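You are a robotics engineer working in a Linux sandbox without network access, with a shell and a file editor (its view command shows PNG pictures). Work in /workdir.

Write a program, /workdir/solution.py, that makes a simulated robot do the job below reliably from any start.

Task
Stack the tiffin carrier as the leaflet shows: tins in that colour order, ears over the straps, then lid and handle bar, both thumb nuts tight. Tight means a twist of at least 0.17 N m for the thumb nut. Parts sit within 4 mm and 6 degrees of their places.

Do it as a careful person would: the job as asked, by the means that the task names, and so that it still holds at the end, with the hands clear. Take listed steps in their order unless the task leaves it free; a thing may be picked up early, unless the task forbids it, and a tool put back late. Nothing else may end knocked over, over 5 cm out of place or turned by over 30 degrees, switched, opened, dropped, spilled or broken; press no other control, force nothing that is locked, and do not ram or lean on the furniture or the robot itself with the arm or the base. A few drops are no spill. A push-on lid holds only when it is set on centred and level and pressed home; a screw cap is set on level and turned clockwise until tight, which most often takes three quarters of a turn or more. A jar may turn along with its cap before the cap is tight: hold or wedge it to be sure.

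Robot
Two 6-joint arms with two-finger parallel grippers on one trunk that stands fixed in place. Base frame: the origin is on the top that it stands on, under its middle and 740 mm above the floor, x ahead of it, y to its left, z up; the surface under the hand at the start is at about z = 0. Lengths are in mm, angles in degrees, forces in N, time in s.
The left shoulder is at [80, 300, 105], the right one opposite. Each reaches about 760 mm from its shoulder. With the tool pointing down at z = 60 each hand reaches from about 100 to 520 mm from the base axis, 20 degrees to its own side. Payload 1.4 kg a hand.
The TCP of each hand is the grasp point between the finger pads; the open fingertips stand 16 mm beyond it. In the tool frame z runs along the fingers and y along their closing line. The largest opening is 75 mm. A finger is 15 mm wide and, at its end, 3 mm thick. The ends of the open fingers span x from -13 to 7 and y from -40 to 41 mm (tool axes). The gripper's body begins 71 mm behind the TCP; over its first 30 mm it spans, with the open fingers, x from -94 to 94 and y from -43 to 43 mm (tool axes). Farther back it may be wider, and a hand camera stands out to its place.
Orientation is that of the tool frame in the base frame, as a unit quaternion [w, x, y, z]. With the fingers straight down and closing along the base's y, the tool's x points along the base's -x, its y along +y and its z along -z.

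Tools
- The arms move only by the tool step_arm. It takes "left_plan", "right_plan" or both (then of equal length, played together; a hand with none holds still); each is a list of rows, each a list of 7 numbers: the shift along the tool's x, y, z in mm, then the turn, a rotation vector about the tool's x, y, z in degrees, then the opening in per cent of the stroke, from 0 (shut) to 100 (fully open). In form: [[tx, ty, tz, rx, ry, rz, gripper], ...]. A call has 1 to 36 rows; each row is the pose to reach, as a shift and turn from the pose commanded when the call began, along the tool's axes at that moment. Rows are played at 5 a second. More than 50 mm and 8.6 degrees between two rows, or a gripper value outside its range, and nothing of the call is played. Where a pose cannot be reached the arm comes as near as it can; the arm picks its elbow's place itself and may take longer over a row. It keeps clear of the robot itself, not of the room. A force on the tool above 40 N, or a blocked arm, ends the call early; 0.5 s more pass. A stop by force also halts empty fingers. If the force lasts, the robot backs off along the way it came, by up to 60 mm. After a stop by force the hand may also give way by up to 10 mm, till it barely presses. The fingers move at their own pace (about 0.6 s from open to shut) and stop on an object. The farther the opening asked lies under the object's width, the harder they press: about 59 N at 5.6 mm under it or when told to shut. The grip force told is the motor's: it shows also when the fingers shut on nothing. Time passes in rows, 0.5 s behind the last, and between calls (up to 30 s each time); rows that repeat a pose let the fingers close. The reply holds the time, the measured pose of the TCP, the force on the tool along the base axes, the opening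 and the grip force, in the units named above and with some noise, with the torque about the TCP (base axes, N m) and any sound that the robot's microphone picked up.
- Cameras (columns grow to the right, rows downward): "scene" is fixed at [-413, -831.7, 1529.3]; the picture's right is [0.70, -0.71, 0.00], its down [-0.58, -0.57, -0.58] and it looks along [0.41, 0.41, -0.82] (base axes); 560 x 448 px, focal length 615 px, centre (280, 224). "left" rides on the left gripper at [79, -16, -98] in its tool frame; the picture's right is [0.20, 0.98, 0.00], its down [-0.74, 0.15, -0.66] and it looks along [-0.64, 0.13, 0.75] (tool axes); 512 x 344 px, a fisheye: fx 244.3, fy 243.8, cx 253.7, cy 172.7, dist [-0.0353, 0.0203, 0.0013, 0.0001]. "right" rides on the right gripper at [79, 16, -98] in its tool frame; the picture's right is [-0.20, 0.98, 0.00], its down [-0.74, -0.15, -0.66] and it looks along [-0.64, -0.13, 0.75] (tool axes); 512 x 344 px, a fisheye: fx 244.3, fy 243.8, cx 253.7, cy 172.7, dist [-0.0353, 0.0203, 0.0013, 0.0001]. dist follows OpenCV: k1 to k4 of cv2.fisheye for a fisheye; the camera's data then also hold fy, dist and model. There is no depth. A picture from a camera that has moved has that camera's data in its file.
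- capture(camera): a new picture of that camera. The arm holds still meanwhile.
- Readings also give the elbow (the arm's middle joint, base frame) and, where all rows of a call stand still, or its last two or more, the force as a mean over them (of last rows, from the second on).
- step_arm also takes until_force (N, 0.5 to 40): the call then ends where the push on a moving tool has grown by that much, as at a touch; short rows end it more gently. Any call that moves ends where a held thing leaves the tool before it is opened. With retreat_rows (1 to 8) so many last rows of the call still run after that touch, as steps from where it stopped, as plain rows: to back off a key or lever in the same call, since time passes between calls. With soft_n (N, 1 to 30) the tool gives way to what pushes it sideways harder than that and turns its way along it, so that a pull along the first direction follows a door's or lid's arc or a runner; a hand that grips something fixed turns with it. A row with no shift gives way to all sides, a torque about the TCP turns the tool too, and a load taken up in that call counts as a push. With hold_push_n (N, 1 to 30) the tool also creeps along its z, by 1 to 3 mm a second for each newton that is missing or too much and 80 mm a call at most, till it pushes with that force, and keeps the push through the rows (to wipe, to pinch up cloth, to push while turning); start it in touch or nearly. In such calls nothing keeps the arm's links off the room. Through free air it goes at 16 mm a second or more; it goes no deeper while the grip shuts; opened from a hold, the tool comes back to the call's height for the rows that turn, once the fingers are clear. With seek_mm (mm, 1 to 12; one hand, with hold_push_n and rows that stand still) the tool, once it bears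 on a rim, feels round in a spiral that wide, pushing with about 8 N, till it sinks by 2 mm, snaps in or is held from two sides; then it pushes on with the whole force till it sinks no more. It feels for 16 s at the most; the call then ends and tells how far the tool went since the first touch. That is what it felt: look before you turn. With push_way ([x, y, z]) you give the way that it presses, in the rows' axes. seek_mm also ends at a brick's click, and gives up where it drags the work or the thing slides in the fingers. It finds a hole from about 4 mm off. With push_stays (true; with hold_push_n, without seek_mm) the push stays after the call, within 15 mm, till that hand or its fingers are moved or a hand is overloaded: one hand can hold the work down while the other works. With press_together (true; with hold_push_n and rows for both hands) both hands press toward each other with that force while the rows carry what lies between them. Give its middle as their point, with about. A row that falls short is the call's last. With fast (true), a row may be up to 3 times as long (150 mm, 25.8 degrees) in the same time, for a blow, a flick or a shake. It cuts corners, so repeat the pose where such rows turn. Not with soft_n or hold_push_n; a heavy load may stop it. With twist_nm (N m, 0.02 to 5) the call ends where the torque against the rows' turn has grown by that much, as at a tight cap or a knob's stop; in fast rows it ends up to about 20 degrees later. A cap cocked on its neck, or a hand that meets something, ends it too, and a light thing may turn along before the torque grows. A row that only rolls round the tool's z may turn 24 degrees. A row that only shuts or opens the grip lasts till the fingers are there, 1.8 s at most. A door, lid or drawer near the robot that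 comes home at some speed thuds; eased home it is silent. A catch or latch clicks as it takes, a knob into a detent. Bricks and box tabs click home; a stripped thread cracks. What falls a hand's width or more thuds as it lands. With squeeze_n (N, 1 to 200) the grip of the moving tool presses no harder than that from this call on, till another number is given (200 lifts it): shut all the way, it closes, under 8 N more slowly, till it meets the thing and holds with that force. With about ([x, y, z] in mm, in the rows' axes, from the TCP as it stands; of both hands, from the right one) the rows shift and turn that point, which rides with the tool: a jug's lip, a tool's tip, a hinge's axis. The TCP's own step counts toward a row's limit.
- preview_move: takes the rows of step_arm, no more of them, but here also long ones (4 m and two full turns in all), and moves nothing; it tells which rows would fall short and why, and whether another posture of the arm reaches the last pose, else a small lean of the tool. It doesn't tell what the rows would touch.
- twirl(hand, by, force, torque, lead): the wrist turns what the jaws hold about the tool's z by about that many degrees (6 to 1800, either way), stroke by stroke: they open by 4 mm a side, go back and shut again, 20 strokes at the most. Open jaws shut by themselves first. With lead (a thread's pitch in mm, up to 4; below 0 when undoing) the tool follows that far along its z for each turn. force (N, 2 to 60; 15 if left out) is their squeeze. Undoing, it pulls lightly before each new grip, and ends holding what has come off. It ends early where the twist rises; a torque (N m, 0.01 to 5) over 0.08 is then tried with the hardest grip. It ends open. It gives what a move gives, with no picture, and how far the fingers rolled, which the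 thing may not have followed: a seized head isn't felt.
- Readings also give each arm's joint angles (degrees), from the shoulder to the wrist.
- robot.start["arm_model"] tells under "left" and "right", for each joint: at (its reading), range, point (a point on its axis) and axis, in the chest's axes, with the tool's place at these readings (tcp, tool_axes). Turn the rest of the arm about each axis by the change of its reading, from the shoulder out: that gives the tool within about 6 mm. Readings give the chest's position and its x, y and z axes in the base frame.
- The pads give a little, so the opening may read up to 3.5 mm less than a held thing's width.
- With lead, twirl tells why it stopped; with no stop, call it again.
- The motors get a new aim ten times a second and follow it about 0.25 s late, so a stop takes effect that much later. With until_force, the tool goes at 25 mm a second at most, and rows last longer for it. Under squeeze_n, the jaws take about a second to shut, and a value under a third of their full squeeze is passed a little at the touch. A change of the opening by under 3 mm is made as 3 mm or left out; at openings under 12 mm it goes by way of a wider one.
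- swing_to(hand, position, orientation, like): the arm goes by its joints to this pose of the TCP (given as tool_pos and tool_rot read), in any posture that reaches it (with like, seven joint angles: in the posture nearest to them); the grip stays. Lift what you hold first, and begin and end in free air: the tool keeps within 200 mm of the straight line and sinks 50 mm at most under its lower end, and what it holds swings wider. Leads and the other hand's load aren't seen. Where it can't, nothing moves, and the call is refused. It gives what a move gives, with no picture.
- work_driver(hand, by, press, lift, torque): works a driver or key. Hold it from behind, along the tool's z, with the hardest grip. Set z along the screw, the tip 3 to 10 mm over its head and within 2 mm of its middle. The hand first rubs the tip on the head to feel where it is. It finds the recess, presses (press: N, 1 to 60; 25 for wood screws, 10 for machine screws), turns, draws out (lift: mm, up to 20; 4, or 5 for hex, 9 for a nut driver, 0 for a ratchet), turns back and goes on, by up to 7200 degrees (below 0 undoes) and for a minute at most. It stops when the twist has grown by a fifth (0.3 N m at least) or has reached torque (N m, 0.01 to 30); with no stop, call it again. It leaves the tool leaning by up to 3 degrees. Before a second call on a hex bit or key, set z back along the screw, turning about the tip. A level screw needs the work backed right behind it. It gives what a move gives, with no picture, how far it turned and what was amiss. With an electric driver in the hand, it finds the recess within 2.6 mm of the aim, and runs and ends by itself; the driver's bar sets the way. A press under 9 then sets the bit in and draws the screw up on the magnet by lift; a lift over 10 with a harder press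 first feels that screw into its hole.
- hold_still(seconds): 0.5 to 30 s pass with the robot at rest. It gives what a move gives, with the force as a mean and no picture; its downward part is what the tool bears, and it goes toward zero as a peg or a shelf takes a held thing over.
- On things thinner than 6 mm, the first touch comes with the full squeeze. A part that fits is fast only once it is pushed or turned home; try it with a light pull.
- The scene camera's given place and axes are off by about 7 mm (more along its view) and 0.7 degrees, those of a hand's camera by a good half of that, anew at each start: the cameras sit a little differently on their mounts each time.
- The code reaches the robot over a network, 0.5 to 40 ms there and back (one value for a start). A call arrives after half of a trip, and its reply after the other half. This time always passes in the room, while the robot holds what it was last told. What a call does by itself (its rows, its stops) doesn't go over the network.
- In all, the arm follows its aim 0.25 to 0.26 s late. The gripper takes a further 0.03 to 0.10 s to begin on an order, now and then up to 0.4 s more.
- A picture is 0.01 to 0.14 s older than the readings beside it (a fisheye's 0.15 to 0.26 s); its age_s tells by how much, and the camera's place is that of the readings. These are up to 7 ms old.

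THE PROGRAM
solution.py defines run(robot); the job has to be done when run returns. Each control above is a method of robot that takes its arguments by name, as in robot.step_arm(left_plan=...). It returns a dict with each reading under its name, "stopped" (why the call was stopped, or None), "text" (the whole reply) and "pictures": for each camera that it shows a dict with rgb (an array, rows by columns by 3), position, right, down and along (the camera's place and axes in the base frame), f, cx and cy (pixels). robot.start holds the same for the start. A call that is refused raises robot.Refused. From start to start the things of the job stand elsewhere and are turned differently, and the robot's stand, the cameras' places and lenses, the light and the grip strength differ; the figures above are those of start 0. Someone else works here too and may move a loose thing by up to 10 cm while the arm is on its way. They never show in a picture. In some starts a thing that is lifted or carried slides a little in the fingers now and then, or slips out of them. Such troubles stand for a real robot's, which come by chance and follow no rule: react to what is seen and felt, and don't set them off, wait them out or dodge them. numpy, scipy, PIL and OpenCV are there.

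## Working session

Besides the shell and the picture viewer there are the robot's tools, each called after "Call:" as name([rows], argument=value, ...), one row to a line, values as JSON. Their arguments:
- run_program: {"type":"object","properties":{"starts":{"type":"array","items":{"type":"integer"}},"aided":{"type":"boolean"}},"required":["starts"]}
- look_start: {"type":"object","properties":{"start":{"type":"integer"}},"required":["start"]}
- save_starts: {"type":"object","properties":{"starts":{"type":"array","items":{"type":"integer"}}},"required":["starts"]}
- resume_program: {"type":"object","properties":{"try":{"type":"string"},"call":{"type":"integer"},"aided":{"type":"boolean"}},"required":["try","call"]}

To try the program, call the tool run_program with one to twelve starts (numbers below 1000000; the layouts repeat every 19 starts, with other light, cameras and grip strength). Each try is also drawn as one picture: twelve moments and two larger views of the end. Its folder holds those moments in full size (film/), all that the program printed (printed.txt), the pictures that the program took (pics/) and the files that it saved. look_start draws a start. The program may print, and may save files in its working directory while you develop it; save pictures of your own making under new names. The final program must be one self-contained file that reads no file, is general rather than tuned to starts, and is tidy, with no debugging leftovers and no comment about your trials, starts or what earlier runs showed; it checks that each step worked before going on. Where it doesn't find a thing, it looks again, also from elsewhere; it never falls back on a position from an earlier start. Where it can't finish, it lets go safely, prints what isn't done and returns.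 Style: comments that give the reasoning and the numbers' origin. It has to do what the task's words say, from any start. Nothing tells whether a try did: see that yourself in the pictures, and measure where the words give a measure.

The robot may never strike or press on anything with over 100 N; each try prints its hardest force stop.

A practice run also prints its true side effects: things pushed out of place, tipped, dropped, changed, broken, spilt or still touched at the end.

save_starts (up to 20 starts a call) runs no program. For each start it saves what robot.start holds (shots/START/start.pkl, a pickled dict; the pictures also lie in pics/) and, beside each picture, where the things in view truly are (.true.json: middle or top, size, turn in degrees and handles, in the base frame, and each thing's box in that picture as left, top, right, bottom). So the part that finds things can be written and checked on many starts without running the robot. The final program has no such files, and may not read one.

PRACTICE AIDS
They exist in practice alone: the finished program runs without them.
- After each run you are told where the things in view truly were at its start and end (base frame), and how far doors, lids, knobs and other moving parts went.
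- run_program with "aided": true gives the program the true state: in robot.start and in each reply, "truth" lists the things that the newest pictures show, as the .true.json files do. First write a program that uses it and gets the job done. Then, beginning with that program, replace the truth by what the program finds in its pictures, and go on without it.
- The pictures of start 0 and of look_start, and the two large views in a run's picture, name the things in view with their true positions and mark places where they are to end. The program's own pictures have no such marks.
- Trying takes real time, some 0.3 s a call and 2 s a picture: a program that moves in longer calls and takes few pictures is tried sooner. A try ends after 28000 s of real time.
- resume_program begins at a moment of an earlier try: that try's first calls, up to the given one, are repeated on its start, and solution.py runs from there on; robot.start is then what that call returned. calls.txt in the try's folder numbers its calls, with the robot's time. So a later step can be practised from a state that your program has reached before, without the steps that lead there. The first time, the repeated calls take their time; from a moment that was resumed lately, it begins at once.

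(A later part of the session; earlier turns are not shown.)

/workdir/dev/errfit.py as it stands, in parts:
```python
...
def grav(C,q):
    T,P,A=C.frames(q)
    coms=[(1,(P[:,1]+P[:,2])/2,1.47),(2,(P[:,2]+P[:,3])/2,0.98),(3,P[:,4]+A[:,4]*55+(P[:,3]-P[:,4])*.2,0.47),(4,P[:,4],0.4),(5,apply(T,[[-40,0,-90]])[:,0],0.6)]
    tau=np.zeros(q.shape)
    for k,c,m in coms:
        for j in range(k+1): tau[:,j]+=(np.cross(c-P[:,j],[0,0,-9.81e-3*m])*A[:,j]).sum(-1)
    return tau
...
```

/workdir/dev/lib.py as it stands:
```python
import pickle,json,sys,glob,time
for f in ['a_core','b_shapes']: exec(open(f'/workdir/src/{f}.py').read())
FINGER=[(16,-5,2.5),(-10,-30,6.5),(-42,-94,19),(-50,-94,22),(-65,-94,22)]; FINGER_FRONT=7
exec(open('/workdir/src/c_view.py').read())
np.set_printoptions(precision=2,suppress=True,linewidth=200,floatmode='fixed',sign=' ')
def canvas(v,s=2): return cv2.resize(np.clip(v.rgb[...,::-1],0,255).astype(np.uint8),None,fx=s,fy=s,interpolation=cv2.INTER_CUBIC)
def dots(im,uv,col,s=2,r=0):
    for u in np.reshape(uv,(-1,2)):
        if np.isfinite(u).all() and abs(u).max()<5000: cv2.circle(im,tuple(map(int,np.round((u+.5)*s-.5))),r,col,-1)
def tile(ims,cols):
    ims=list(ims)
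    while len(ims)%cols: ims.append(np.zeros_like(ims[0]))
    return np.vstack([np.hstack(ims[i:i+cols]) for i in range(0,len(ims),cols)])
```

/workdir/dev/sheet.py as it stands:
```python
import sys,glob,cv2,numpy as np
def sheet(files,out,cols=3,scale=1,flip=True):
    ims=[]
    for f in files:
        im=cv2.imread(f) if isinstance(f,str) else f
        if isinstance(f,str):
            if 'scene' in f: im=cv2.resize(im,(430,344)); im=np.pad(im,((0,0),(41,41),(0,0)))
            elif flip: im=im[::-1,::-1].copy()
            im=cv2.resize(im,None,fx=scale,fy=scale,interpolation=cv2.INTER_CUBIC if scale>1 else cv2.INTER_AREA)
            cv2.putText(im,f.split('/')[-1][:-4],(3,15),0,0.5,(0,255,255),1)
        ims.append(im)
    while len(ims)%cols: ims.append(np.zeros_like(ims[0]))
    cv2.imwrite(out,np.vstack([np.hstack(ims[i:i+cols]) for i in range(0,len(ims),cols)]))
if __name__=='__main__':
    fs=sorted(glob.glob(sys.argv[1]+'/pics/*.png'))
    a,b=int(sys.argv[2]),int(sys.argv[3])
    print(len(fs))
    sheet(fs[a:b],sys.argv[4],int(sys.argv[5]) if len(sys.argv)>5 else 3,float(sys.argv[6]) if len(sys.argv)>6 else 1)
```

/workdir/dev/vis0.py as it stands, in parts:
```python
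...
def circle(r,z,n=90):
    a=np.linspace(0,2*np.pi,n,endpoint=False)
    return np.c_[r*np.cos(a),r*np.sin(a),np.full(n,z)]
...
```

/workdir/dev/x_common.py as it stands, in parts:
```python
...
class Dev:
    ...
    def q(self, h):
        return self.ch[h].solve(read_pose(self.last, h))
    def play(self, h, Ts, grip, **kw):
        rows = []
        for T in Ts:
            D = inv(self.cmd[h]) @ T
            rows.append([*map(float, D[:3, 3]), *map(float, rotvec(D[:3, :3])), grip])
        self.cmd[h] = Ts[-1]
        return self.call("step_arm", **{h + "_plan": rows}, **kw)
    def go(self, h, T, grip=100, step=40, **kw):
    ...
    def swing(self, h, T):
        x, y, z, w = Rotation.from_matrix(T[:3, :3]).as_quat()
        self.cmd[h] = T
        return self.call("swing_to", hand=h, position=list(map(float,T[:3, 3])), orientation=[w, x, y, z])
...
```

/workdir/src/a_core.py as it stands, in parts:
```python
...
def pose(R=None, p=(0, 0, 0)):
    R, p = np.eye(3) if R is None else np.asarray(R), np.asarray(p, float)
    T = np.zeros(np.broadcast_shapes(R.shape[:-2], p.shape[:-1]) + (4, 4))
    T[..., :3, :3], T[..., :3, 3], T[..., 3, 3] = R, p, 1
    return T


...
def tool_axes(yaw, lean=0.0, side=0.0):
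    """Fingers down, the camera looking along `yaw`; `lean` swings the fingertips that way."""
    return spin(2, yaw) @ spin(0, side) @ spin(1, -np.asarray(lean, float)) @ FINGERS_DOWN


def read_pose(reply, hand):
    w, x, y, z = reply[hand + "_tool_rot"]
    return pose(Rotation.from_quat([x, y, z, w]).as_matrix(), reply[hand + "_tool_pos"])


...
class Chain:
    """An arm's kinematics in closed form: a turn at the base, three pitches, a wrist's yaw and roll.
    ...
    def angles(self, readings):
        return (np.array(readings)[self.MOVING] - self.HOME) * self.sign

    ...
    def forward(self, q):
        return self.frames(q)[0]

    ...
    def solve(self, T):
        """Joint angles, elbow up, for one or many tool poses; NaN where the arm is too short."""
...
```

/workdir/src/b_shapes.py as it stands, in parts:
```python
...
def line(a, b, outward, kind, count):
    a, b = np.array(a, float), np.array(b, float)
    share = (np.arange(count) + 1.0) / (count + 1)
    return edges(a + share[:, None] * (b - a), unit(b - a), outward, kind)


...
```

View /workdir/start0/pics/000_scene.png

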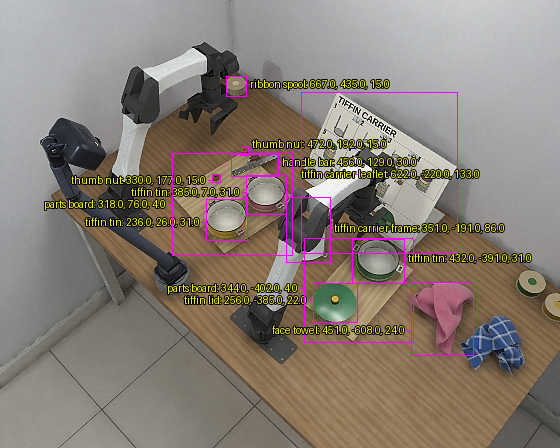

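```bash
cd /workdir && cat dev/errfit3.py dev/x3.py dev/x4.py; ls runs/005_start2 runs/005_start2/pics | head -50; cat shots/0/pics/000_right.true.json | head -c 3000; python3 dev/sheet.py runs/005_start2 0 12 dev/a.png 3 1
```

```text
exec(open('dev/errfit.py').read().split('for key in')[0].replace('camdata','camdata2'))
for key in sorted({(d['run'],d['hand']) for d in D}):
    d=[x for x in D if (x['run'],x['hand'])==key and x['sc'][1]>250]
    C=Chain(st,key[1]); q=np.array([x['q'] for x in d]); T=np.array([x['T'] for x in d]); T[:,2,3]+=0.7
    Ms=np.array([inv(x['tool'])@x['T0'] for x in d]); M0=pose(Rotation.from_matrix(Ms[:,:3,:3]).mean().as_matrix(),Ms[:,:3,3].mean(0)); print(Ms[:,:3,3].std(0),rotvec(Ms[:,:3,:3]).std(0))
    q=np.array([C.solve(x['T0']@inv(M0)) for x in d])
    tau=grav(C,q); L0=C.links.copy()
    print(key,len(d),tau.mean(0),tau.std(0))
    tm=tau-tau.mean(0)
    for name,feats,base in [('g',[tm],0),('base',[],1),('base+g',[tm],1),('base+g+sg',[tm,np.tanh(tau/.03)*.1],1),('base+g+sg+link',[tm,np.tanh(tau/.03)*.1],2),('base+g+q',[tm,q/100],1),('base+g+sin',[tm,np.sin(np.radians(q))*.3,np.cos(np.radians(q))*.3],1)]:
        def res(x,raw=False):
            dq=x[6:12]+sum(f*x[36+6*i:42+6*i] for i,f in enumerate(feats))
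            C.links=L0+x[18:36].reshape(6,3)*(base>1)*.5
            P=pose(rot(x[15:18]*(base>0)),x[12:15]*(base>0)*3+C.base)@pose(None,-C.base)@C.forward(q+dq)@M0@pose(rot(x[3:6]),x[:3])
            e=np.c_[T[:,:3,3]-P[:,:3,3],rotvec(T[:,:3,:3]@P[:,:3,:3].transpose(0,2,1))]
            if raw: return e
            return np.r_[(e/[.5,.5,.5,.12,.12,.12]).ravel(),x[:3]/2.5,x[3:6]/.3,x[6:]/3]
        x=least_squares(res,np.zeros(36+6*len(feats))).x
        print('  %-14s'%name,np.sqrt((res(x,1)**2).mean(0)))
        if name=='base+g+sg': print('      ',x[:12],x[12:15]*3,x[15:18],'\n      ',x[36:])

def gpts():
    P=[]
    for y in np.linspace(-30,30,5):
        for x in np.linspace(-94,7,7): P+= [[x,y*1.5,-70],[x,y*1.5,-100]]
    for z in np.linspace(-70,16,8): P+=[[0,0,z],[(z-16)*0.8,0,z]]
    for x in np.linspace(0,100,6): P+=[[x,16,-105],[x,-16,-105]]
    P+=[[-74,0,-150],[-130,0,-140],[-130,0,-190],[-44,40,-170],[-44,-40,-170]]
    return np.array(P)
def run(robot):
    D = Dev(robot)
    rng=np.random.default_rng(1)
    tr=[t for t in robot.start["truth"] if "yaw" in t]
    G=gpts()
    def clear(Ts):
        P=apply(Ts,G); d=P[...,2]-60
        for t in tr:
            Q=apply(inv(pose(rot([0,0,t["yaw"]]),t["centre"])),P.reshape(-1,3)).reshape(P.shape)
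            sz=np.array(t["size"])/2
            if "frame" in t["name"]: sz[1]=10
            d=np.minimum(d,np.linalg.norm(np.maximum(np.abs(Q)-sz,0),axis=-1))
        for b in ([60,300],[60,-300],[0,0]): d=np.minimum(d,np.linalg.norm(P[...,:2]-b,axis=-1)-70)
        return d.min(-1)
    cs=np.array([t["centre"] for t in tr if t["name"] in("tiffin tin","tiffin lid","tiffin carrier frame")]); cs[:,2]=30
    try:
        D.swing("right", pose(tool_axes(0, 50), [360, -300, 330]))
        D.swing("left", pose(tool_axes(0, 50), [360, 300, 330]))
        if abs(tr[0]["centre"][0]-343)<2:
            D.go("right", pose(tool_axes(70, 55), [330, -40, 340]),100)
            for R,g in [(tool_axes(-15,60),0),(tool_axes(-15,60),100),(tool_axes(-20,70)@spin(2,80),0),(tool_axes(-20,70)@spin(2,-80),0),(tool_axes(-90,85),40)]:
                D.go("left", pose(R, [415, 55, 290]),g)
                D.play("left",[D.cmd["left"]]*2,g)
                D.call("capture",camera="right")
            D.go("left", pose(tool_axes(0, 50), [360, 300, 330]))
        for h,sg in (("right",-1),("left",1)):
            C=D.ch[h]; k=0
            while k<14:
                p=rng.uniform([150,-480 if sg<0 else -200,100],[480,100 if sg<0 else 330,280])
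                T=pose(tool_axes(heading(p-C.base)+rng.uniform(-100,100),rng.uniform(-35,45),rng.uniform(-25,25)),p)
                q=C.solve(T)
                if C.margin(q)<4 or abs(q[4])>55: continue
                cam=apply(T,[79,0,-98]); d=unit(cs-cam)@T[:3,:3]
                if ((d@unit([-0.5,sg*0.1,0.85])>np.cos(np.radians(45)))&(np.abs(np.degrees(np.arctan2(-d[:,0],d[:,2]))-30)<22)).sum()<3: continue
                if clear(C.forward(np.linspace(C.solve(D.cmd[h]),q,25))).min()<25: continue
                D.go(h,T,0); D.call("capture",camera=h); k+=1
            if sg<0:
                for z in (0,60,120):
                    T=pose(tool_axes(heading(D.cmd[h][:3,3]-C.base),60),C.base+330*unit((D.cmd[h][:3,3]-C.base)*[1,1,0])+[0,0,330+z])
                    if clear(C.forward(np.linspace(C.solve(D.cmd[h]),C.solve(T),25))).min()>20: break
                D.go(h,T,0)
                D.go(h, pose(tool_axes(-30, 60), [330, -450, 330]),0)
    finally:
        D.save()

def gpts():
    P=[]
    for y in np.linspace(-30,30,5):
        for x in np.linspace(-94,7,7): P+= [[x,y*1.5,-70],[x,y*1.5,-100]]
    for z in np.linspace(-70,16,8): P+=[[0,0,z],[(z-16)*0.8,0,z]]
    for x in np.linspace(0,100,6): P+=[[x,16,-105],[x,-16,-105]]
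    P+=[[-74,0,-150],[-130,0,-140],[-130,0,-190],[-44,40,-170],[-44,-40,-170]]
    return np.array(P)
def run(robot):
    D = Dev(robot)
    rng=np.random.default_rng(1)
    tr=[t for t in robot.start["truth"] if "yaw" in t]
    G=gpts()
    def clear(Ts):
        P=apply(Ts,G); d=P[...,2]-60
        for t in tr:
            Q=apply(inv(pose(rot([0,0,t["yaw"]]),t["centre"])),P.reshape(-1,3)).reshape(P.shape)
            sz=np.array(t["size"])/2
            if "frame" in t["name"]: sz[1]=10
            d=np.minimum(d,np.linalg.norm(np.maximum(np.abs(Q)-sz,0),axis=-1))
        for b in ([60,300],[60,-300],[0,0]): d=np.minimum(d,np.linalg.norm(P[...,:2]-b,axis=-1)-70)
        return d.min(-1)
    cs=np.array([t["centre"] for t in tr if t["name"] in("tiffin tin","tiffin lid","tiffin carrier frame")]); cs[:,2]=30
    try:
        D.swing("right", pose(tool_axes(0, 50), [360, -300, 330]))
        D.swing("left", pose(tool_axes(0, 50), [360, 300, 330]))
        for h,sg in (("right",-1),):
            C=D.ch[h]; k=0
            while k<26:
                p=rng.uniform([150,-480 if sg<0 else -200,100],[480,100 if sg<0 else 330,280])
                T=pose(tool_axes(heading(p-C.base)+rng.uniform(-100,100),rng.uniform(-35,45),rng.uniform(-25,25)),p)
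                q=C.solve(T)
                if C.margin(q)<4 or abs(q[4])>55: continue
                cam=apply(T,[79,0,-98]); d=unit(cs-cam)@T[:3,:3]
                if ((d@unit([-0.5,sg*0.1,0.85])>np.cos(np.radians(45)))&(np.abs(np.degrees(np.arctan2(-d[:,0],d[:,2]))-30)<22)).sum()<3: continue
                if clear(C.forward(np.linspace(C.solve(D.cmd[h]),q,25))).min()<25: continue
                D.go(h,T,0); D.play(h,[C.forward(q-a*np.array([1,1,1,1,1,1])) for a in (1.5,2.5,1.2,0,0,0,0)],0); D.call("capture",camera=h); k+=1
    finally:
        D.save()
runs/005_start2:
calls.txt
film
film.png
log.pkl
pics
printed.txt
solution.py

runs/005_start2/pics:
000_left.json
000_left.png
000_right.json
000_right.png
000_scene.json
000_scene.png
007_right.json
007_right.png
010_right.json
010_right.png
014_right.json
014_right.png
018_right.json
018_right.png
022_right.json
022_right.png
026_right.json
026_right.png
028_right.json
028_right.png
031_right.json
031_right.png
033_right.json
033_right.png
035_right.json
035_right.png
038_right.json
038_right.png
040_right.json
040_right.png
042_right.json
042_right.png
045_right.json
045_right.png
047_right.json
047_right.png
049_right.json
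049_right.png
051_right.json
051_right.png
{"time_s": 0.0, "things": [{"name": "tiffin carrier frame", "centre": [351.0, -191.0, 86.0], "size": [153.0, 126.0, 173.0], "yaw": -84.0, "tilt": 0, "foot_top_z": [0.0, 173.0], "box": [266, -49, 528, 160]}, {"name": "tiffin tin", "centre": [432.0, -391.0, 31.0], "size": [150.0, 120.0, 45.0], "yaw": 103.0, "tilt": 0, "foot_top_z": [8.0, 53.0], "box": [101, 85, 235, 210]}, {"name": "tiffin tin", "centre": [236.0, 26.0, 31.0], "size": [150.0, 120.0, 45.0], "yaw": -97.0, "tilt": 0, "foot_top_z": [8.0, 53.0]}, {"name": "tiffin tin", "centre": [385.0, 7.0, 31.0], "size": [150.0, 120.0, 45.0], "yaw": -97.0, "tilt": 0, "foot_top_z": [8.0, 53.0], "box": [432, -17, 526, 129]}, {"name": "tiffin lid", "centre": [256.0, -385.0, 22.0], "size": [120.0, 120.0, 27.0], "yaw": 64.0, "tilt": 0, "foot_top_z": [8.0, 35.0], "box": [22, -98, 199, 71]}, {"name": "handle bar", "centre": [456.0, 129.0, 30.0], "size": [160.0, 18.0, 44.0], "yaw": 162.0, "tilt": 0, "foot_top_z": [8.0, 52.0], "box": [492, 98, 528, 155]}, {"name": "thumb nut", "centre": [330.0, 177.0, 15.0], "size": [25.0, 25.0, 14.0], "yaw": 58.0, "tilt": 0, "foot_top_z": [8.0, 22.0]}, {"name": "thumb nut", "centre": [472.0, 192.0, 15.0], "size": [25.0, 25.0, 14.0], "yaw": -29.0, "tilt": 0, "foot_top_z": [8.0, 22.0]}, {"name": "parts board", "centre": [344.0, -402.0, 4.0], "size": [170.0, 290.0, 8.0], "yaw": -87.0, "tilt": 0, "foot_top_z": [0.0, 8.0], "box": [-16, -101, 254, 173]}, {"name": "tiffin carrier leaflet", "centre": [622.0, -220.0, 133.0], "size": [420.0, 193.0, 265.0], "yaw": -90.0, "tilt": 0, "foot_top_z": [0.0, 265.0], "box": [167, 148, 528, 414]}, {"name": "parts board", "centre": [318.0, 76.0, 4.0], "size": [280.0, 290.0, 8.0], "yaw": -97.0, "tilt": 0, "foot_top_z": [0.0, 8.0],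 "box": [371, -85, 526, 129]}, {"name": "ribbon spool", "centre": [667.0, 435.0, 15.0], "size": [72.0, 72.0, 29.0], "yaw": 90.0, "tilt": 0, "foot_top_z": [0.0, 29.0]}, {"name": "face towel", "centre": [451.0, -608.0, 24.0], "corners": [[399.0, -538.0, 28.0], [351.0, -703.0, 4.0], [539.0, -634.0, 15.0], [481.0, -547.0, 22.0]], "top_z": 58.0, "own_corners": [[440.0, -542.0, 18.0], [481.0, -619.0, 3.0], [481.0, -547.0, 22.0], [351.0, -703.0, 4.0]], "lies_open": 0.24, "box": [-3, 121, 94, 238]}]}36
```

View /workdir/dev/a.png

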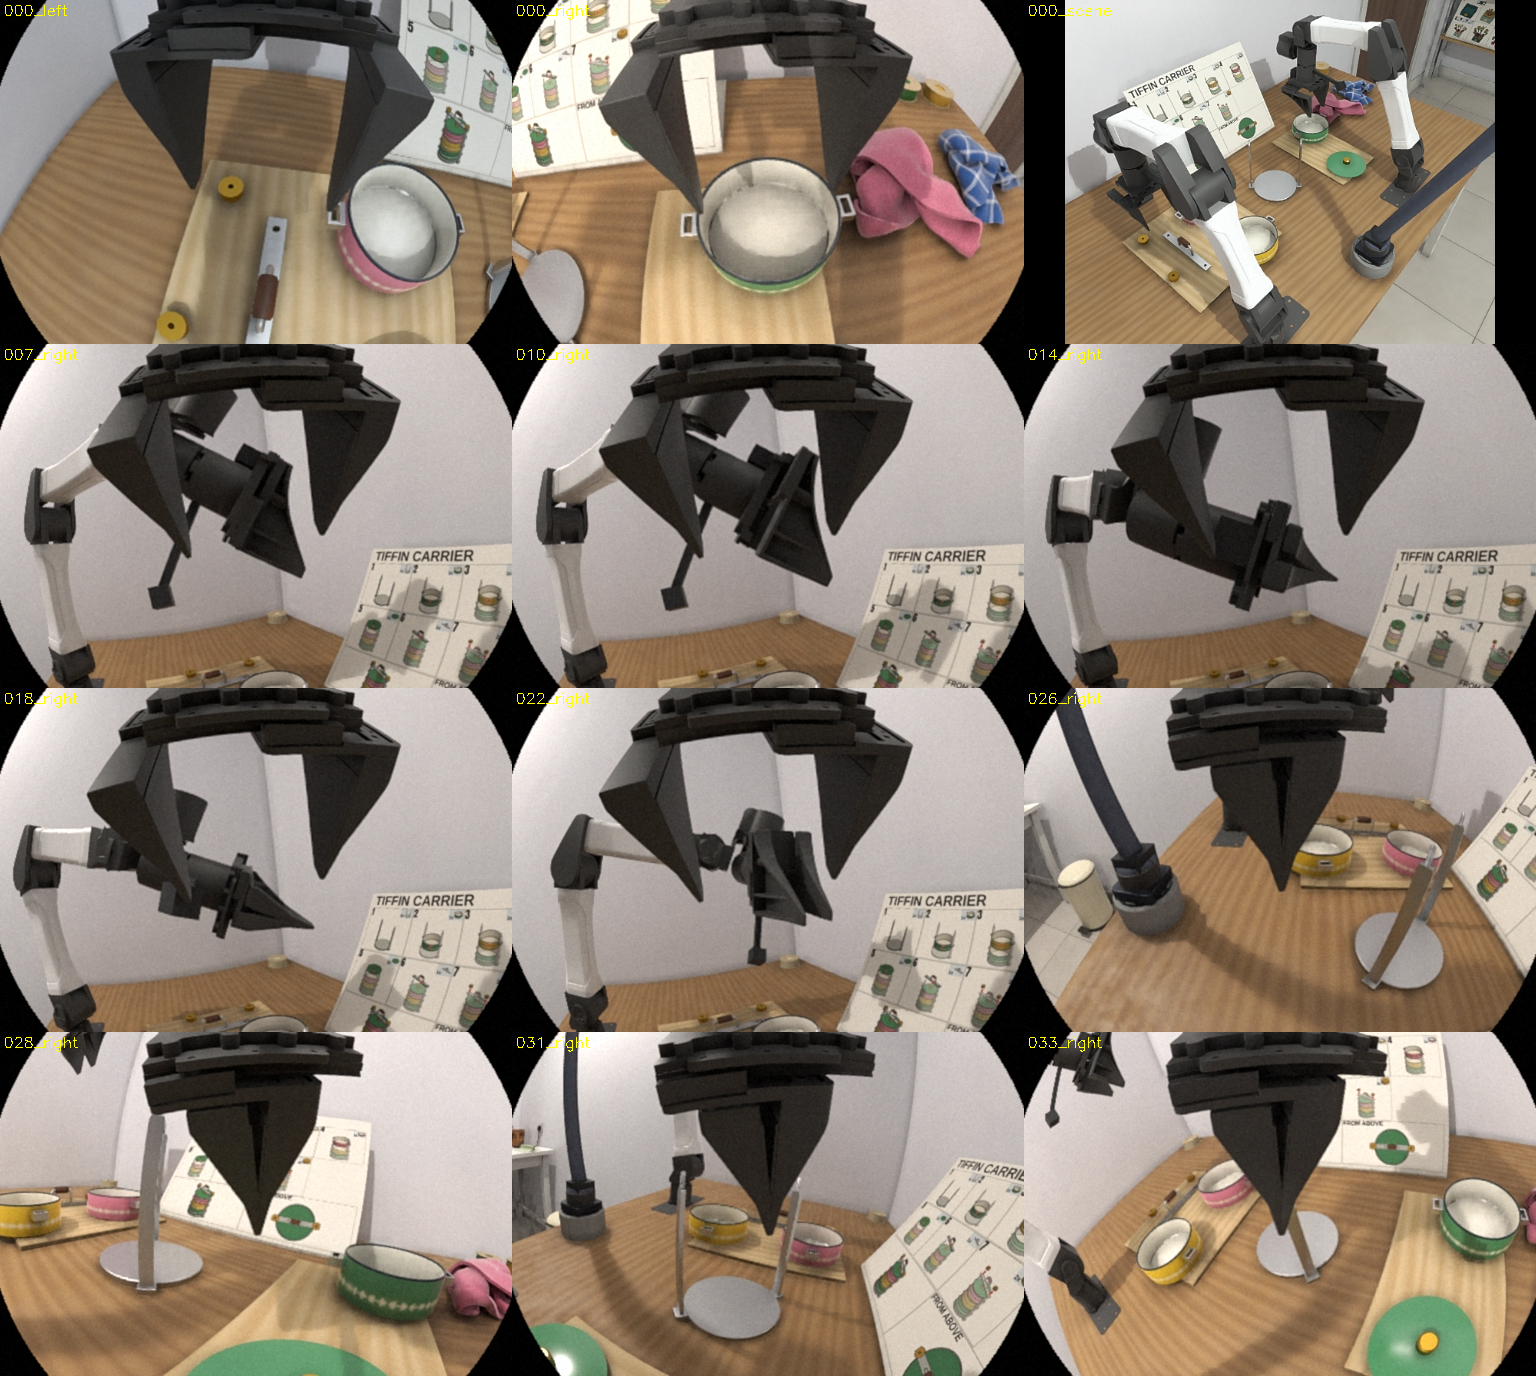

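```bash
cd /workdir && cat dev/errfit.py; python3 - <<'E'
import json,glob
for s in range(19):
    T={}
    for f in glob.glob(f'shots/{s}/pics/*.true.json'):
        for t in json.load(open(f))['things']:
            T[(t['name'],*t['centre'])]=t
    o=[]
    for k,t in sorted(T.items()):
        n=t['name']
        if n in('tiffin carrier frame','tiffin tin','tiffin lid','handle bar','thumb nut'):
            o.append('%s(%d,%d y%d%s)'%(n.split()[-1],*t['centre'][:2],t['yaw'],' T%d'%t['tilt'] if t['tilt'] else ''))
    print(s,' '.join(o))
E
```

```text
exec(open('dev/lib.py').read())
D=pickle.load(open('dev/camdata.pkl','rb'))
st=pickle.load(open('shots/0/start.pkl','rb'))
def grav(C,q):
    T,P,A=C.frames(q)
    coms=[(1,(P[:,1]+P[:,2])/2,1.47),(2,(P[:,2]+P[:,3])/2,0.98),(3,P[:,4]+A[:,4]*55+(P[:,3]-P[:,4])*.2,0.47),(4,P[:,4],0.4),(5,apply(T,[[-40,0,-90]])[:,0],0.6)]
    tau=np.zeros(q.shape)
    for k,c,m in coms:
        for j in range(k+1): tau[:,j]+=(np.cross(c-P[:,j],[0,0,-9.81e-3*m])*A[:,j]).sum(-1)
    return tau
for key in sorted({(d['run'],d['hand']) for d in D}):
    d=[x for x in D if (x['run'],x['hand'])==key and x['sc'][1]>200]
    if len(d)<9: continue
    C=Chain(st,key[1]); q=np.array([x['q'] for x in d]); T=np.array([x['T'] for x in d]); T[:,2,3]+=0.7
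    M0=inv(d[0]['tool'])@d[0]['T0']; tau=grav(C,q); lag=np.clip(np.array([x['qc'] for x in d])-q,-1.5,1.5)
    print(key,len(d))
    for name,feats in [('off',[]),('off+g',[tau]),('off+sg',[np.tanh(tau/.1)]),('off+g+sg',[tau,np.tanh(tau/.1)]),('off+g+lag',[tau,lag]),('off+g+q',[tau,q/50])]:
        def res(x,raw=False):
            dq=x[6:12]+sum(f*x[12+6*i:18+6*i] for i,f in enumerate(feats))
            P=C.forward(q+dq)@M0@pose(rot(x[3:6]),x[:3])
            e=np.c_[T[:,:3,3]-P[:,:3,3],rotvec(T[:,:3,:3]@P[:,:3,:3].transpose(0,2,1))]
            if raw: return e
            return np.r_[(e/[.5,.5,.5,.12,.12,.12]).ravel(),x[:3]/2.5,x[3:6]/.3,x[6:]/3]
        x=least_squares(res,np.zeros(12+6*len(feats))).x
        print('  %-10s'%name,np.sqrt((res(x,1)**2).mean(0)),x if name in('off+g+sg',) else '')
0 bar(456,129 y162) nut(330,177 y58) nut(472,192 y-29) frame(351,-191 y-84) lid(256,-385 y64) tin(236,26 y-97) tin(385,7 y-97) tin(432,-391 y103)
1 bar(441,192 y-85) nut(276,214 y4 T43) nut(341,221 y-6 T90) frame(339,-197 y156) lid(176,-427 y-167) tin(192,18 y97) tin(369,-407 y-88) tin(379,7 y-90)
2 bar(350,281 y2) nut(311,347 y179) nut(451,333 y166) frame(343,-36 y44) lid(235,-243 y78) tin(240,159 y96) tin(419,-298 y91) tin(429,168 y-88)
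3 bar(339,166 y-1) nut(364,258 y-27 T49) nut(430,207 y-3) frame(404,-134 y-159) lid(232,-312 y95) tin(251,63 y-180) tin(410,-384 y92) tin(411,49 y-91)
4 bar(405,250 y84) nut(317,275 y-174 T90) nut(327,199 y72) frame(308,-139 y-14) lid(251,-359 y-41) tin(242,62 y-91) tin(392,60 y-91) tin(431,-347 y-96)
5 bar(257,216 y-87 T5) nut(326,163 y128) nut(423,143 y-22) frame(328,-185 y-84) lid(183,-400 y4) tin(191,10 y175) tin(375,-442 y-178) tin(377,0 y-90)
6 bar(267,122 y4) nut(308,214 y-64 T49) nut(409,179 y-96) frame(295,-204 y-80) lid(187,-431 y56) tin(232,3 y-88) tin(377,-9 y88) tin(393,-406 y-90)
7 bar(335,116 y-3) nut(468,201 y-140 T54) nut(489,115 y-88 T40) frame(413,-200 y6) lid(223,-422 y21) tin(253,5 y-93) tin(400,-440 y14) tin(403,-3 y-93)
8 bar(343,291 y-165) nut(387,359 y24 T43) nut(474,293 y-139) frame(339,-55 y7) lid(265,-263 y-85) tin(271,158 y-94) tin(420,148 y-94) tin(431,-259 y84)
9 bar(352,265 y0) nut(311,349 y-176) nut(476,306 y-108) frame(290,-67 y-3) lid(263,-258 y17) tin(277,150 y-90) tin(427,150 y-90) tin(442,-262 y-91)
10 bar(352,265 y0) nut(307,322 y90) nut(486,317 y-117) frame(382,-47 y27) lid(249,-242 y179) tin(236,154 y26) tin(426,-251 y-91) tin(427,150 y-90)
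11 bar(302,165 y0) nut(278,215 y-148) nut(283,259 y-89 T15) frame(359,-141 y111) lid(223,-345 y-170) tin(227,50 y-90) tin(377,50 y-90) tin(386,-350 y-88)
12 bar(492,291 y130) nut(317,284 y-173) nut(368,323 y-149) frame(368,-53 y-1) lid(252,-284 y175) tin(273,132 y-94) tin(423,122 y-94) tin(427,-239 y-88)
13 bar(290,185 y-5) nut(335,223 y131) nut(398,274 y180 T90) frame(318,-148 y22) lid(194,-352 y-168) tin(175,76 y173) tin(355,64 y-95) tin(391,-351 y-89)
14 bar(407,265 y177) nut(309,376 y-2 T90) nut(430,328 y78) frame(382,-67 y-91) lid(259,-265 y18) tin(245,167 y-96) tin(394,151 y-96) tin(420,-255 y-90)
15 bar(316,196 y-7) nut(352,259 y-88) nut(447,245 y-52) frame(349,-147 y-98) lid(241,-366 y-177) tin(228,91 y-97) tin(384,55 y70) tin(409,-327 y3)
16 bar(353,168 y0) nut(309,225 y90) nut(473,209 y85) frame(297,-145 y34) lid(225,-376 y25) tin(256,69 y3) tin(420,-362 y-93) tin(428,52 y-90)
17 bar(371,184 y177) nut(344,264 y-18 T50) nut(388,242 y-26) frame(353,-159 y-89) lid(236,-372 y51) tin(275,62 y-95) tin(420,-365 y-96) tin(426,32 y-83)
18 bar(274,174 y-5) nut(259,268 y-165 T49) nut(370,235 y-79) frame(274,-149 y103) lid(213,-390 y38) tin(189,66 y-95) tin(357,37 y86) tin(377,-345 y-90)
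```

```bash
cd /workdir && export OMP_NUM_THREADS=1 OPENBLAS_NUM_THREADS=1 && cat > dev/fric.py <<'E'
exec(open('dev/errfit.py').read().split('for key in')[0])
for run in ['005_start2','005_start3','005_start8','005_start16','007_start8','007_start16']:
    L=pickle.load(open(f'runs/{run}/log.pkl','rb'))
    for h in ('right','left'):
        C=Chain(L[0][2],h); prev=C.solve(L[0][3][h]); R=[]
        for n,kw,r,c in L:
            if n in('step_arm','swing_to') and h+'_tool_pos' in r:
                qc=C.solve(c[h]); q=C.solve(read_pose(r,h))
                if n=='step_arm' and h+'_plan' in kw and not any('reach' in k for k in r):
                    d=qc-prev
                    if abs(d).max()<.01 and len(kw[h+'_plan'])==7: d=np.ones(6)*5; typ=1
                    else: typ=0
                    if abs(d).max()>1: R.append((qc-q,d,q,typ,C.angles(r[h+'_joint angles'])-q))
                prev=qc
        if len(R)<8: continue
        e=np.array([r[0] for r in R]); d=np.array([r[1] for r in R]); q=np.array([r[2] for r in R]); tau=grav(C,q); typ=np.array([r[3] for r in R])
        print(run,h,len(R),'reading noise',np.array([r[4] for r in R]).std(0))
        for j in range(6):
            k=abs(d[:,j])>3; s=np.sign(d[k,j]); t=tau[k,j]
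            A=np.c_[s,s*abs(t),t,np.ones(k.sum())]
            x=np.linalg.solve(A.T@A+np.diag([.001,.05,.05,.5]),A.T@e[k,j]); r=e[k,j]-A@x
            print('   j',j+1,x,'rms %.2f'%r.std(),'tau %.1f+-%.1f'%(t.mean(),t.std()), 'dithered: mean %.2f sd %.2f'%(e[typ==1,j].mean(),np.std(r[typ[k]==1])) if typ.any() else '')
E
python3 dev/fric.py
```

```text
005_start2 right 17 reading noise [ 0.05  0.05  0.06  0.07  0.07  0.04]
   j 1 [ 0.16  0.00  0.00  0.01] rms 0.24 tau 0.0+-0.0 
   j 2 [ 0.30  0.06 -0.06  0.27] rms 0.24 tau 2.9+-1.6 
   j 3 [ 0.48  0.01 -0.02 -0.01] rms 0.27 tau 5.4+-0.2 
   j 4 [ 0.50  0.18  0.02  0.05] rms 0.23 tau 0.8+-0.3 
   j 5 [ 0.49 -0.04  0.59  0.07] rms 0.16 tau -0.1+-0.1 
   j 6 [ 0.35 -0.01 -0.11 -0.00] rms 0.27 tau -0.0+-0.0 
005_start2 left 19 reading noise [ 0.04  0.05  0.09  0.13  0.05  0.10]
   j 1 [ 0.22  0.00  0.00 -0.09] rms 0.26 tau 0.0+-0.0 
   j 2 [ 0.16  0.08 -0.02  0.01] rms 0.18 tau 4.9+-2.0 
   j 3 [ 0.73 -0.04  0.00  0.07] rms 0.34 tau 5.5+-0.4 
   j 4 [ 0.51  0.19  0.09 -0.24] rms 0.31 tau 0.7+-0.4 
   j 5 [ 0.56  0.07  0.65 -0.05] rms 0.21 tau 0.1+-0.1 
   j 6 [ 0.41  0.01 -0.09  0.11] rms 0.32 tau 0.0+-0.0 
005_start3 right 16 reading noise [ 0.06  0.07  0.07  0.06  0.07  0.07]
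   j 1 [ 0.55  0.00  0.00 -0.06] rms 0.38 tau 0.0+-0.0 
   j 2 [ 0.28  0.05 -0.06  0.18] rms 0.27 tau 3.2+-2.2 
   j 3 [-2.66  0.62 -0.03  0.07] rms 0.43 tau 5.4+-0.2 
   j 4 [ 0.42  0.40  0.31 -0.21] rms 0.41 tau 0.7+-0.3 
   j 5 [ 0.84  0.08  0.89  0.03] rms 0.21 tau -0.0+-0.1 
   j 6 [ 0.54  0.08  0.33  0.06] rms 0.45 tau -0.0+-0.0 
005_start3 left 14 reading noise [ 0.04  0.07  0.07  0.09  0.06  0.06]
   j 1 [ 0.36  0.00  0.00  0.06] rms 0.34 tau 0.0+-0.0 
   j 2 [-0.79  0.27  0.02 -0.22] rms 0.28 tau 5.8+-2.1 
   j 3 [ 0.56  0.08 -0.04 -0.27] rms 0.65 tau 5.4+-0.3 
   j 4 [ 0.18  0.71  0.30 -0.13] rms 0.32 tau 0.7+-0.3 
   j 5 [ 0.52 -0.36  0.05 -0.02] rms 0.21 tau 0.1+-0.1 
   j 6 [ 0.31 -0.10 -0.06 -0.00] rms 0.35 tau 0.0+-0.0 
005_start8 right 16 reading noise [ 0.05  0.03  0.04  0.04  0.06  0.06]
   j 1 [ 0.20  0.00  0.00 -0.07] rms 0.24 tau 0.0+-0.0 
   j 2 [ 0.12  0.11 -0.01 -0.00] rms 0.10 tau 3.0+-1.5 
   j 3 [ 0.75 -0.02 -0.01  0.00] rms 0.21 tau 5.4+-0.2 
   j 4 [ 0.19  0.54 -0.21  0.26] rms 0.15 tau 0.7+-0.3 
   j 5 [ 0.32  0.45 -0.35 -0.06] rms 0.15 tau -0.1+-0.1 
   j 6 [ 0.44 -0.04 -0.14  0.10] rms 0.34 tau -0.0+-0.0 
005_start8 left 14 reading noise [ 0.07  0.08  0.10  0.10  0.06  0.10]
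   j 1 [ 0.30  0.00  0.00 -0.06] rms 0.23 tau 0.0+-0.0 
   j 2 [ 0.19  0.09 -0.03 -0.03] rms 0.22 tau 5.1+-1.8 
   j 3 [ 3.22 -0.49  0.02 -0.11] rms 0.21 tau 5.3+-0.2 
   j 4 [ 0.13  0.68 -0.18  0.35] rms 0.27 tau 0.6+-0.2 
   j 5 [ 0.64 -0.46 -0.12  0.00] rms 0.16 tau 0.1+-0.1 
   j 6 [ 0.50 -0.06  0.05 -0.03] rms 0.22 tau 0.0+-0.0 
005_start16 right 16 reading noise [ 0.06  0.04  0.04  0.06  0.09  0.07]
   j 1 [ 0.26  0.00  0.00  0.02] rms 0.29 tau 0.0+-0.0 
   j 2 [ 0.28  0.06 -0.03  0.14] rms 0.24 tau 4.6+-2.5 
   j 3 [ 1.06 -0.07 -0.01  0.01] rms 0.43 tau 5.3+-0.2 
   j 4 [ 0.57  0.21  0.17 -0.18] rms 0.35 tau 0.7+-0.3 
   j 5 [ 0.51  0.01  0.22 -0.05] rms 0.18 tau -0.0+-0.1 
   j 6 [ 0.42  0.01  0.08 -0.03] rms 0.31 tau 0.0+-0.0 
005_start16 left 14 reading noise [ 0.05  0.07  0.07  0.08  0.09  0.08]
   j 1 [ 0.26  0.00  0.00  0.05] rms 0.15 tau 0.0+-0.0 
   j 2 [ 0.02  0.11 -0.03 -0.07] rms 0.18 tau 6.1+-2.5 
   j 3 [ 2.64 -0.37  0.01 -0.05] rms 0.40 tau 5.3+-0.2 
   j 4 [ 0.33  0.72  0.38 -0.23] rms 0.36 tau 0.7+-0.2 
   j 5 [ 0.43  0.07 -0.14 -0.04] rms 0.12 tau 0.1+-0.1 
   j 6 [ 0.47  0.05 -0.10 -0.14] rms 0.19 tau 0.0+-0.0 
007_start8 right 52 reading noise [ 0.05  0.06  0.05  0.06  0.06  0.07]
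   j 1 [ 0.30  0.00  0.00 -0.05] rms 0.23 tau 0.0+-0.0 dithered: mean 0.20 sd 0.23
   j 2 [ 0.28  0.06 -0.04  0.07] rms 0.20 tau 3.4+-1.8 dithered: mean 0.44 sd 0.18
   j 3 [ 0.79 -0.04 -0.02  0.11] rms 0.30 tau 5.4+-0.2 dithered: mean 0.52 sd 0.26
   j 4 [ 0.67  0.02  0.27 -0.14] rms 0.27 tau 0.7+-0.3 dithered: mean 0.73 sd 0.24
   j 5 [ 0.32  0.55  0.27  0.03] rms 0.14 tau -0.1+-0.1 dithered: mean 0.40 sd 0.14
   j 6 [ 0.40  0.03  0.19  0.05] rms 0.27 tau -0.0+-0.0 dithered: mean 0.47 sd 0.29
007_start16 right 52 reading noise [ 0.06  0.06  0.06  0.07  0.06  0.08]
   j 1 [ 0.24  0.00  0.00 -0.04] rms 0.18 tau 0.0+-0.0 dithered: mean 0.18 sd 0.18
   j 2 [ 0.13  0.09 -0.01 -0.02] rms 0.25 tau 5.1+-2.4 dithered: mean 0.54 sd 0.28
   j 3 [-0.88  0.26  0.01 -0.06] rms 0.32 tau 5.3+-0.2 dithered: mean 0.49 sd 0.28
   j 4 [ 0.07  0.78 -0.46  0.23] rms 0.26 tau 0.6+-0.2 dithered: mean 0.50 sd 0.17
   j 5 [ 0.49  0.44  0.11  0.01] rms 0.16 tau 0.0+-0.2 dithered: mean 0.55 sd 0.15
   j 6 [ 0.43  0.04 -0.13 -0.01] rms 0.24 tau 0.0+-0.0 dithered: mean 0.37 sd 0.21
```

```bash
cd /workdir && cat > dev/x5.py <<'E'

def run(robot):
    D = Dev(robot)
    h="right"; C=D.ch[h]
    R=[]
    try:
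        T=pose(tool_axes(20, 30), [350, -200, 260]); q=C.solve(T)
        D.swing(h, pose(tool_axes(0, 50), [360, -300, 330]))
        D.go(h,T,0)
        for name,seq in [("a",(1.5,2,2,0,0)),("b",(1.5,3,4,4,2,0,0)),("c",(1.5,3,2.5,2,1.5,1,.5,0,0)),("d",(1.4,0,-1.2,0,1.0,-.9,.8,-.7,.6,-.5,.4,-.3,.2,0,0)),("e",(1.5,3,3,1.5,.5,.15,0,0))]:
            for s in (0,0,0,0,.1,.2,.3,.4,.5,.6,.8,1.0,1.3,1.6,2):
                r=D.play(h,[C.forward(q+s-a*np.array([1,1,1,-1,1,1])) for a in seq],0)
                R.append((name,s,D.q(h)-q,C.angles(r[h+"_joint angles"])-q,r[h+"_contact_force"]))
        for s in np.r_[np.arange(0,3,.15),np.arange(3,0,-.15)]:
            r=D.play(h,[C.forward(q+s)],0)
            R.append(("ramp",s,D.q(h)-q,C.angles(r[h+"_joint angles"])-q,r[h+"_contact_force"]))
        for a in np.arange(.2,2.3,.1):
            for k in range(2):
                r=D.play(h,[C.forward(q+a),C.forward(q+a*.3)],0)
                R.append(("pulse",a,D.q(h)-q,C.angles(r[h+"_joint angles"])-q,r[h+"_contact_force"]))
    finally:
        pickle.dump(R,open("R.pkl","wb"))
E
cat src/a_core.py dev/x_common.py dev/x5.py > solution.py
```

```text
(no output)
```

Call:
run_program(starts=[3,8])

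```text
start 3: the program crashed; ended at 25 s after 18 calls; force stops 0; side effects: none; picture: runs/008_start3/film.png
truly, at the start (base frame, mm): tiffin carrier frame middle [404.0, -134.0, 86.0], turned -159.0 degrees; tiffin tin middle [410.0, -384.0, 31.0], turned 92.0 degrees; tiffin tin middle [251.0, 63.0, 31.0], turned -180.0 degrees; tiffin tin middle [411.0, 49.0, 31.0], turned -91.0 degrees; tiffin lid middle [232.0, -312.0, 22.0], turned 95.0 degrees; handle bar middle [339.0, 166.0, 30.0], turned -1.0 degrees; thumb nut middle [364.0, 258.0, 11.0], turned -27.0 degrees; thumb nut middle [430.0, 207.0, 15.0], turned -3.0 degrees; parts board middle [346.0, -338.0, 4.0], turned -90.0 degrees; parts board middle [338.0, 111.0, 4.0], turned -91.0 degrees; face towel middle [451.0, -558.0, 24.0], its own corners [[440.0, -492.0, 18.0], [481.0, -569.0, 3.0], [481.0, -497.0, 22.0], [351.0, -653.0, 4.0]], 24% lying open; tiffin carrier leaflet middle [626.0, -95.0, 133.0], turned -90.0 degrees
truly, at the end (base frame, mm): tiffin carrier frame middle [404.0, -134.0, 86.0], turned -159.0 degrees; tiffin tin middle [410.0, -384.0, 31.0], turned 92.0 degrees; tiffin tin middle [251.0, 63.0, 31.0], turned -180.0 degrees; tiffin tin middle [411.0, 49.0, 31.0], turned -91.0 degrees; tiffin lid middle [232.0, -312.0, 22.0], turned 95.0 degrees; handle bar middle [339.0, 166.0, 30.0], turned -1.0 degrees; thumb nut middle [364.0, 258.0, 11.0], turned -27.0 degrees; thumb nut middle [430.0, 207.0, 15.0], turned -3.0 degrees; parts board middle [338.0, 111.0, 4.0], turned -91.0 degrees; parts board middle [346.0, -338.0, 4.0], turned -90.0 degrees; tiffin carrier leaflet middle [626.0, -95.0, 133.0], turned -90.0 degrees; ribbon spool middle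 [667.0, 485.0, 15.0], turned 90.0 degrees; face towel middle [451.0, -558.0, 24.0], its own corners [[440.0, -492.0, 18.0], [481.0, -569.0, 3.0], [481.0, -497.0, 22.0], [351.0, -653.0, 4.0]], 24% lying open
Traceback (most recent call last):
  File "solution.py", line 209, in run
    r=D.play(h,[C.forward(q+s-a*np.array([1,1,1,-1,1,1])) for a in seq],0)
  File "solution.py", line 178, in play
    return self.call("step_arm", **{h + "_plan": rows}, **kw)
           ~~~~~~~~~^^^^^^^^^^^^^^^^^^^^^^^^^^^^^^^^^^^^^^^^^
  File "solution.py", line 165, in call
    r = getattr(self.robot, name)(**kw)
Refused: row 1 steps farther than a row can; nothing moved

start 8: the program crashed; ended at 25 s after 18 calls; force stops 0; side effects: none; picture: runs/008_start8/film.png
truly, at the start (base frame, mm): tiffin carrier frame middle [339.0, -55.0, 86.0], turned 7.0 degrees; tiffin tin middle [431.0, -259.0, 31.0], turned 84.0 degrees; tiffin tin middle [271.0, 158.0, 31.0], turned -94.0 degrees; tiffin tin middle [420.0, 148.0, 31.0], turned -94.0 degrees; tiffin lid middle [265.0, -263.0, 22.0], turned -85.0 degrees; handle bar middle [343.0, 291.0, 30.0], turned -165.0 degrees; thumb nut middle [474.0, 293.0, 15.0], turned -139.0 degrees; thumb nut middle [387.0, 359.0, 10.0], turned 24.0 degrees; parts board middle [340.0, -257.0, 4.0], turned -85.0 degrees; parts board middle [350.0, 213.0, 4.0], turned -94.0 degrees; face towel middle [451.0, -458.0, 24.0], its own corners [[440.0, -392.0, 18.0], [481.0, -469.0, 3.0], [481.0, -397.0, 22.0], [351.0, -553.0, 4.0]], 24% lying open; tiffin carrier leaflet middle [623.0, -82.0, 133.0], turned -91.0 degrees; gift napkin middle [461.0, -628.0, 18.0], its own corners [[406.0, -704.0, 25.0], [506.0, -669.0, 2.0],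 [506.0, -670.0, 20.0], [362.0, -624.0, 5.0]], 22% lying open; ribbon spool middle [667.0, 585.0, 15.0], turned 90.0 degrees
truly, at the end (base frame, mm): tiffin carrier frame middle [339.0, -55.0, 86.0], turned 7.0 degrees; tiffin tin middle [431.0, -259.0, 31.0], turned 84.0 degrees; tiffin tin middle [271.0, 158.0, 31.0], turned -94.0 degrees; tiffin tin middle [420.0, 148.0, 31.0], turned -94.0 degrees; tiffin lid middle [265.0, -263.0, 22.0], turned -85.0 degrees; handle bar middle [343.0, 291.0, 30.0], turned -165.0 degrees; thumb nut middle [474.0, 293.0, 15.0], turned -139.0 degrees; thumb nut middle [387.0, 359.0, 10.0], turned 24.0 degrees; parts board middle [350.0, 213.0, 4.0], turned -94.0 degrees; parts board middle [340.0, -257.0, 4.0], turned -85.0 degrees; tiffin carrier leaflet middle [623.0, -82.0, 133.0], turned -91.0 degrees; face towel middle [451.0, -458.0, 24.0], its own corners [[440.0, -392.0, 18.0], [481.0, -469.0, 3.0], [481.0, -397.0, 22.0], [351.0, -553.0, 4.0]], 24% lying open; ribbon spool middle [667.0, 585.0, 15.0], turned 90.0 degrees
Traceback (most recent call last):
  File "solution.py", line 209, in run
    r=D.play(h,[C.forward(q+s-a*np.array([1,1,1,-1,1,1])) for a in seq],0)
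  File "solution.py", line 178, in play
    return self.call("step_arm", **{h + "_plan": rows}, **kw)
           ~~~~~~~~~^^^^^^^^^^^^^^^^^^^^^^^^^^^^^^^^^^^^^^^^^
  File "solution.py", line 165, in call
    r = getattr(self.robot, name)(**kw)
Refused: row 1 steps farther than a row can; nothing moved
```

```bash
cd /workdir && python3 - <<'E'
s=open('dev/x5.py').read()
s=s.replace('''        for s in np.r_[np.arange(0,3,.15)''','''            D.go(h,T,0)
        for s in np.r_[np.arange(0,3,.15)''')
open('dev/x5.py','w').write(s)
E
cat src/a_core.py dev/x_common.py dev/x5.py > solution.py
```

```text
(no output)
```

Call:
run_program(starts=[3], aided=true)

```text
start 3: the program ran to its end; ended at 244 s after 164 calls; force stops 0; side effects: none; picture: runs/009_start3/film.png
truly, at the start (base frame, mm): tiffin carrier frame middle [404.0, -134.0, 86.0], turned -159.0 degrees; tiffin tin middle [410.0, -384.0, 31.0], turned 92.0 degrees; tiffin tin middle [251.0, 63.0, 31.0], turned -180.0 degrees; tiffin tin middle [411.0, 49.0, 31.0], turned -91.0 degrees; tiffin lid middle [232.0, -312.0, 22.0], turned 95.0 degrees; handle bar middle [339.0, 166.0, 30.0], turned -1.0 degrees; thumb nut middle [364.0, 258.0, 11.0], turned -27.0 degrees; thumb nut middle [430.0, 207.0, 15.0], turned -3.0 degrees; parts board middle [346.0, -338.0, 4.0], turned -90.0 degrees; parts board middle [338.0, 111.0, 4.0], turned -91.0 degrees; face towel middle [451.0, -558.0, 24.0], its own corners [[440.0, -492.0, 18.0], [481.0, -569.0, 3.0], [481.0, -497.0, 22.0], [351.0, -653.0, 4.0]], 24% lying open; tiffin carrier leaflet middle [626.0, -95.0, 133.0], turned -90.0 degrees
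truly, at the end (base frame, mm): tiffin carrier frame middle [404.0, -134.0, 86.0], turned -159.0 degrees; tiffin tin middle [410.0, -384.0, 31.0], turned 92.0 degrees; tiffin tin middle [251.0, 63.0, 31.0], turned -180.0 degrees; tiffin tin middle [411.0, 49.0, 31.0], turned -91.0 degrees; tiffin lid middle [232.0, -312.0, 22.0], turned 95.0 degrees; handle bar middle [339.0, 166.0, 30.0], turned -1.0 degrees; thumb nut middle [364.0, 258.0, 11.0], turned -27.0 degrees; thumb nut middle [430.0, 207.0, 15.0], turned -3.0 degrees; parts board middle [338.0, 111.0, 4.0], turned -91.0 degrees; parts board middle [346.0, -338.0, 4.0], turned -90.0 degrees; tiffin carrier leaflet middle [626.0, -95.0, 133.0], turned -90.0 degrees; ribbon spool middle [667.0, 485.0, 15.0], turned 90.0 degrees; face towel middle [451.0, -558.0, 24.0], its own corners [[440.0, -492.0, 18.0], [481.0, -569.0, 3.0], [481.0, -497.0, 22.0], [351.0, -653.0, 4.0]], 24% lying open
```

```bash
cd /workdir && cat > dev/plot.py <<'E'
import numpy as np,cv2
COL=[(0,0,0),(0,0,255),(0,150,0),(255,0,0),(200,0,200),(0,150,200),(150,150,0)]
def plot(ys,w=1500,h=170,title='',step=None,marks=()):
    im=np.full((h,w,3),255,np.uint8); ys=[np.asarray(y,float) for y in ys]
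    lo=min(np.nanmin(y) for y in ys); hi=max(np.nanmax(y) for y in ys)+1e-9
    Y=lambda v:int(h-8-(v-lo)/(hi-lo)*(h-16)); n=max(len(y) for y in ys); X=lambda i:int(40+i*(w-50)/max(n-1,1))
    if step is None: step=10**np.floor(np.log10(hi-lo)); step/=2 if (hi-lo)/step<3 else 1
    for g in np.arange(np.ceil(lo/step)*step,hi,step): cv2.line(im,(40,Y(g)),(w,Y(g)),(220,220,220)); cv2.putText(im,'%g'%round(g,4),(0,Y(g)+4),0,.35,(0,0,0))
    for m in marks: cv2.line(im,(X(m),0),(X(m),h),(180,180,180))
    for y,c in zip(ys,COL):
        P=[(X(i),Y(v)) for i,v in enumerate(y) if np.isfinite(v)]
        cv2.polylines(im,[np.array(P)],False,c)
        for p in P: cv2.circle(im,p,2,c,-1)
    cv2.putText(im,title,(50,12),0,.45,(0,0,0)); im[-1]=0
    return im
E
python3 - <<'E'
import pickle
exec(open('dev/plot.py').read())
R=pickle.load(open('runs/009_start3/R.pkl','rb'))
s=[r[1] for r in R]; q=np.array([r[3] for r in R]); q2=np.array([r[2] for r in R]); F=np.array([r[4] for r in R])
cv2.imwrite('dev/a.png',np.vstack([plot([s,q[:,j]],title='j%d'%(j+1),step=.5,marks=[14.5,29.5,44.5,59.5,74.5,114.5]) for j in range(6)]+[plot(F.T)]))
E
```

```text
(no output)
```

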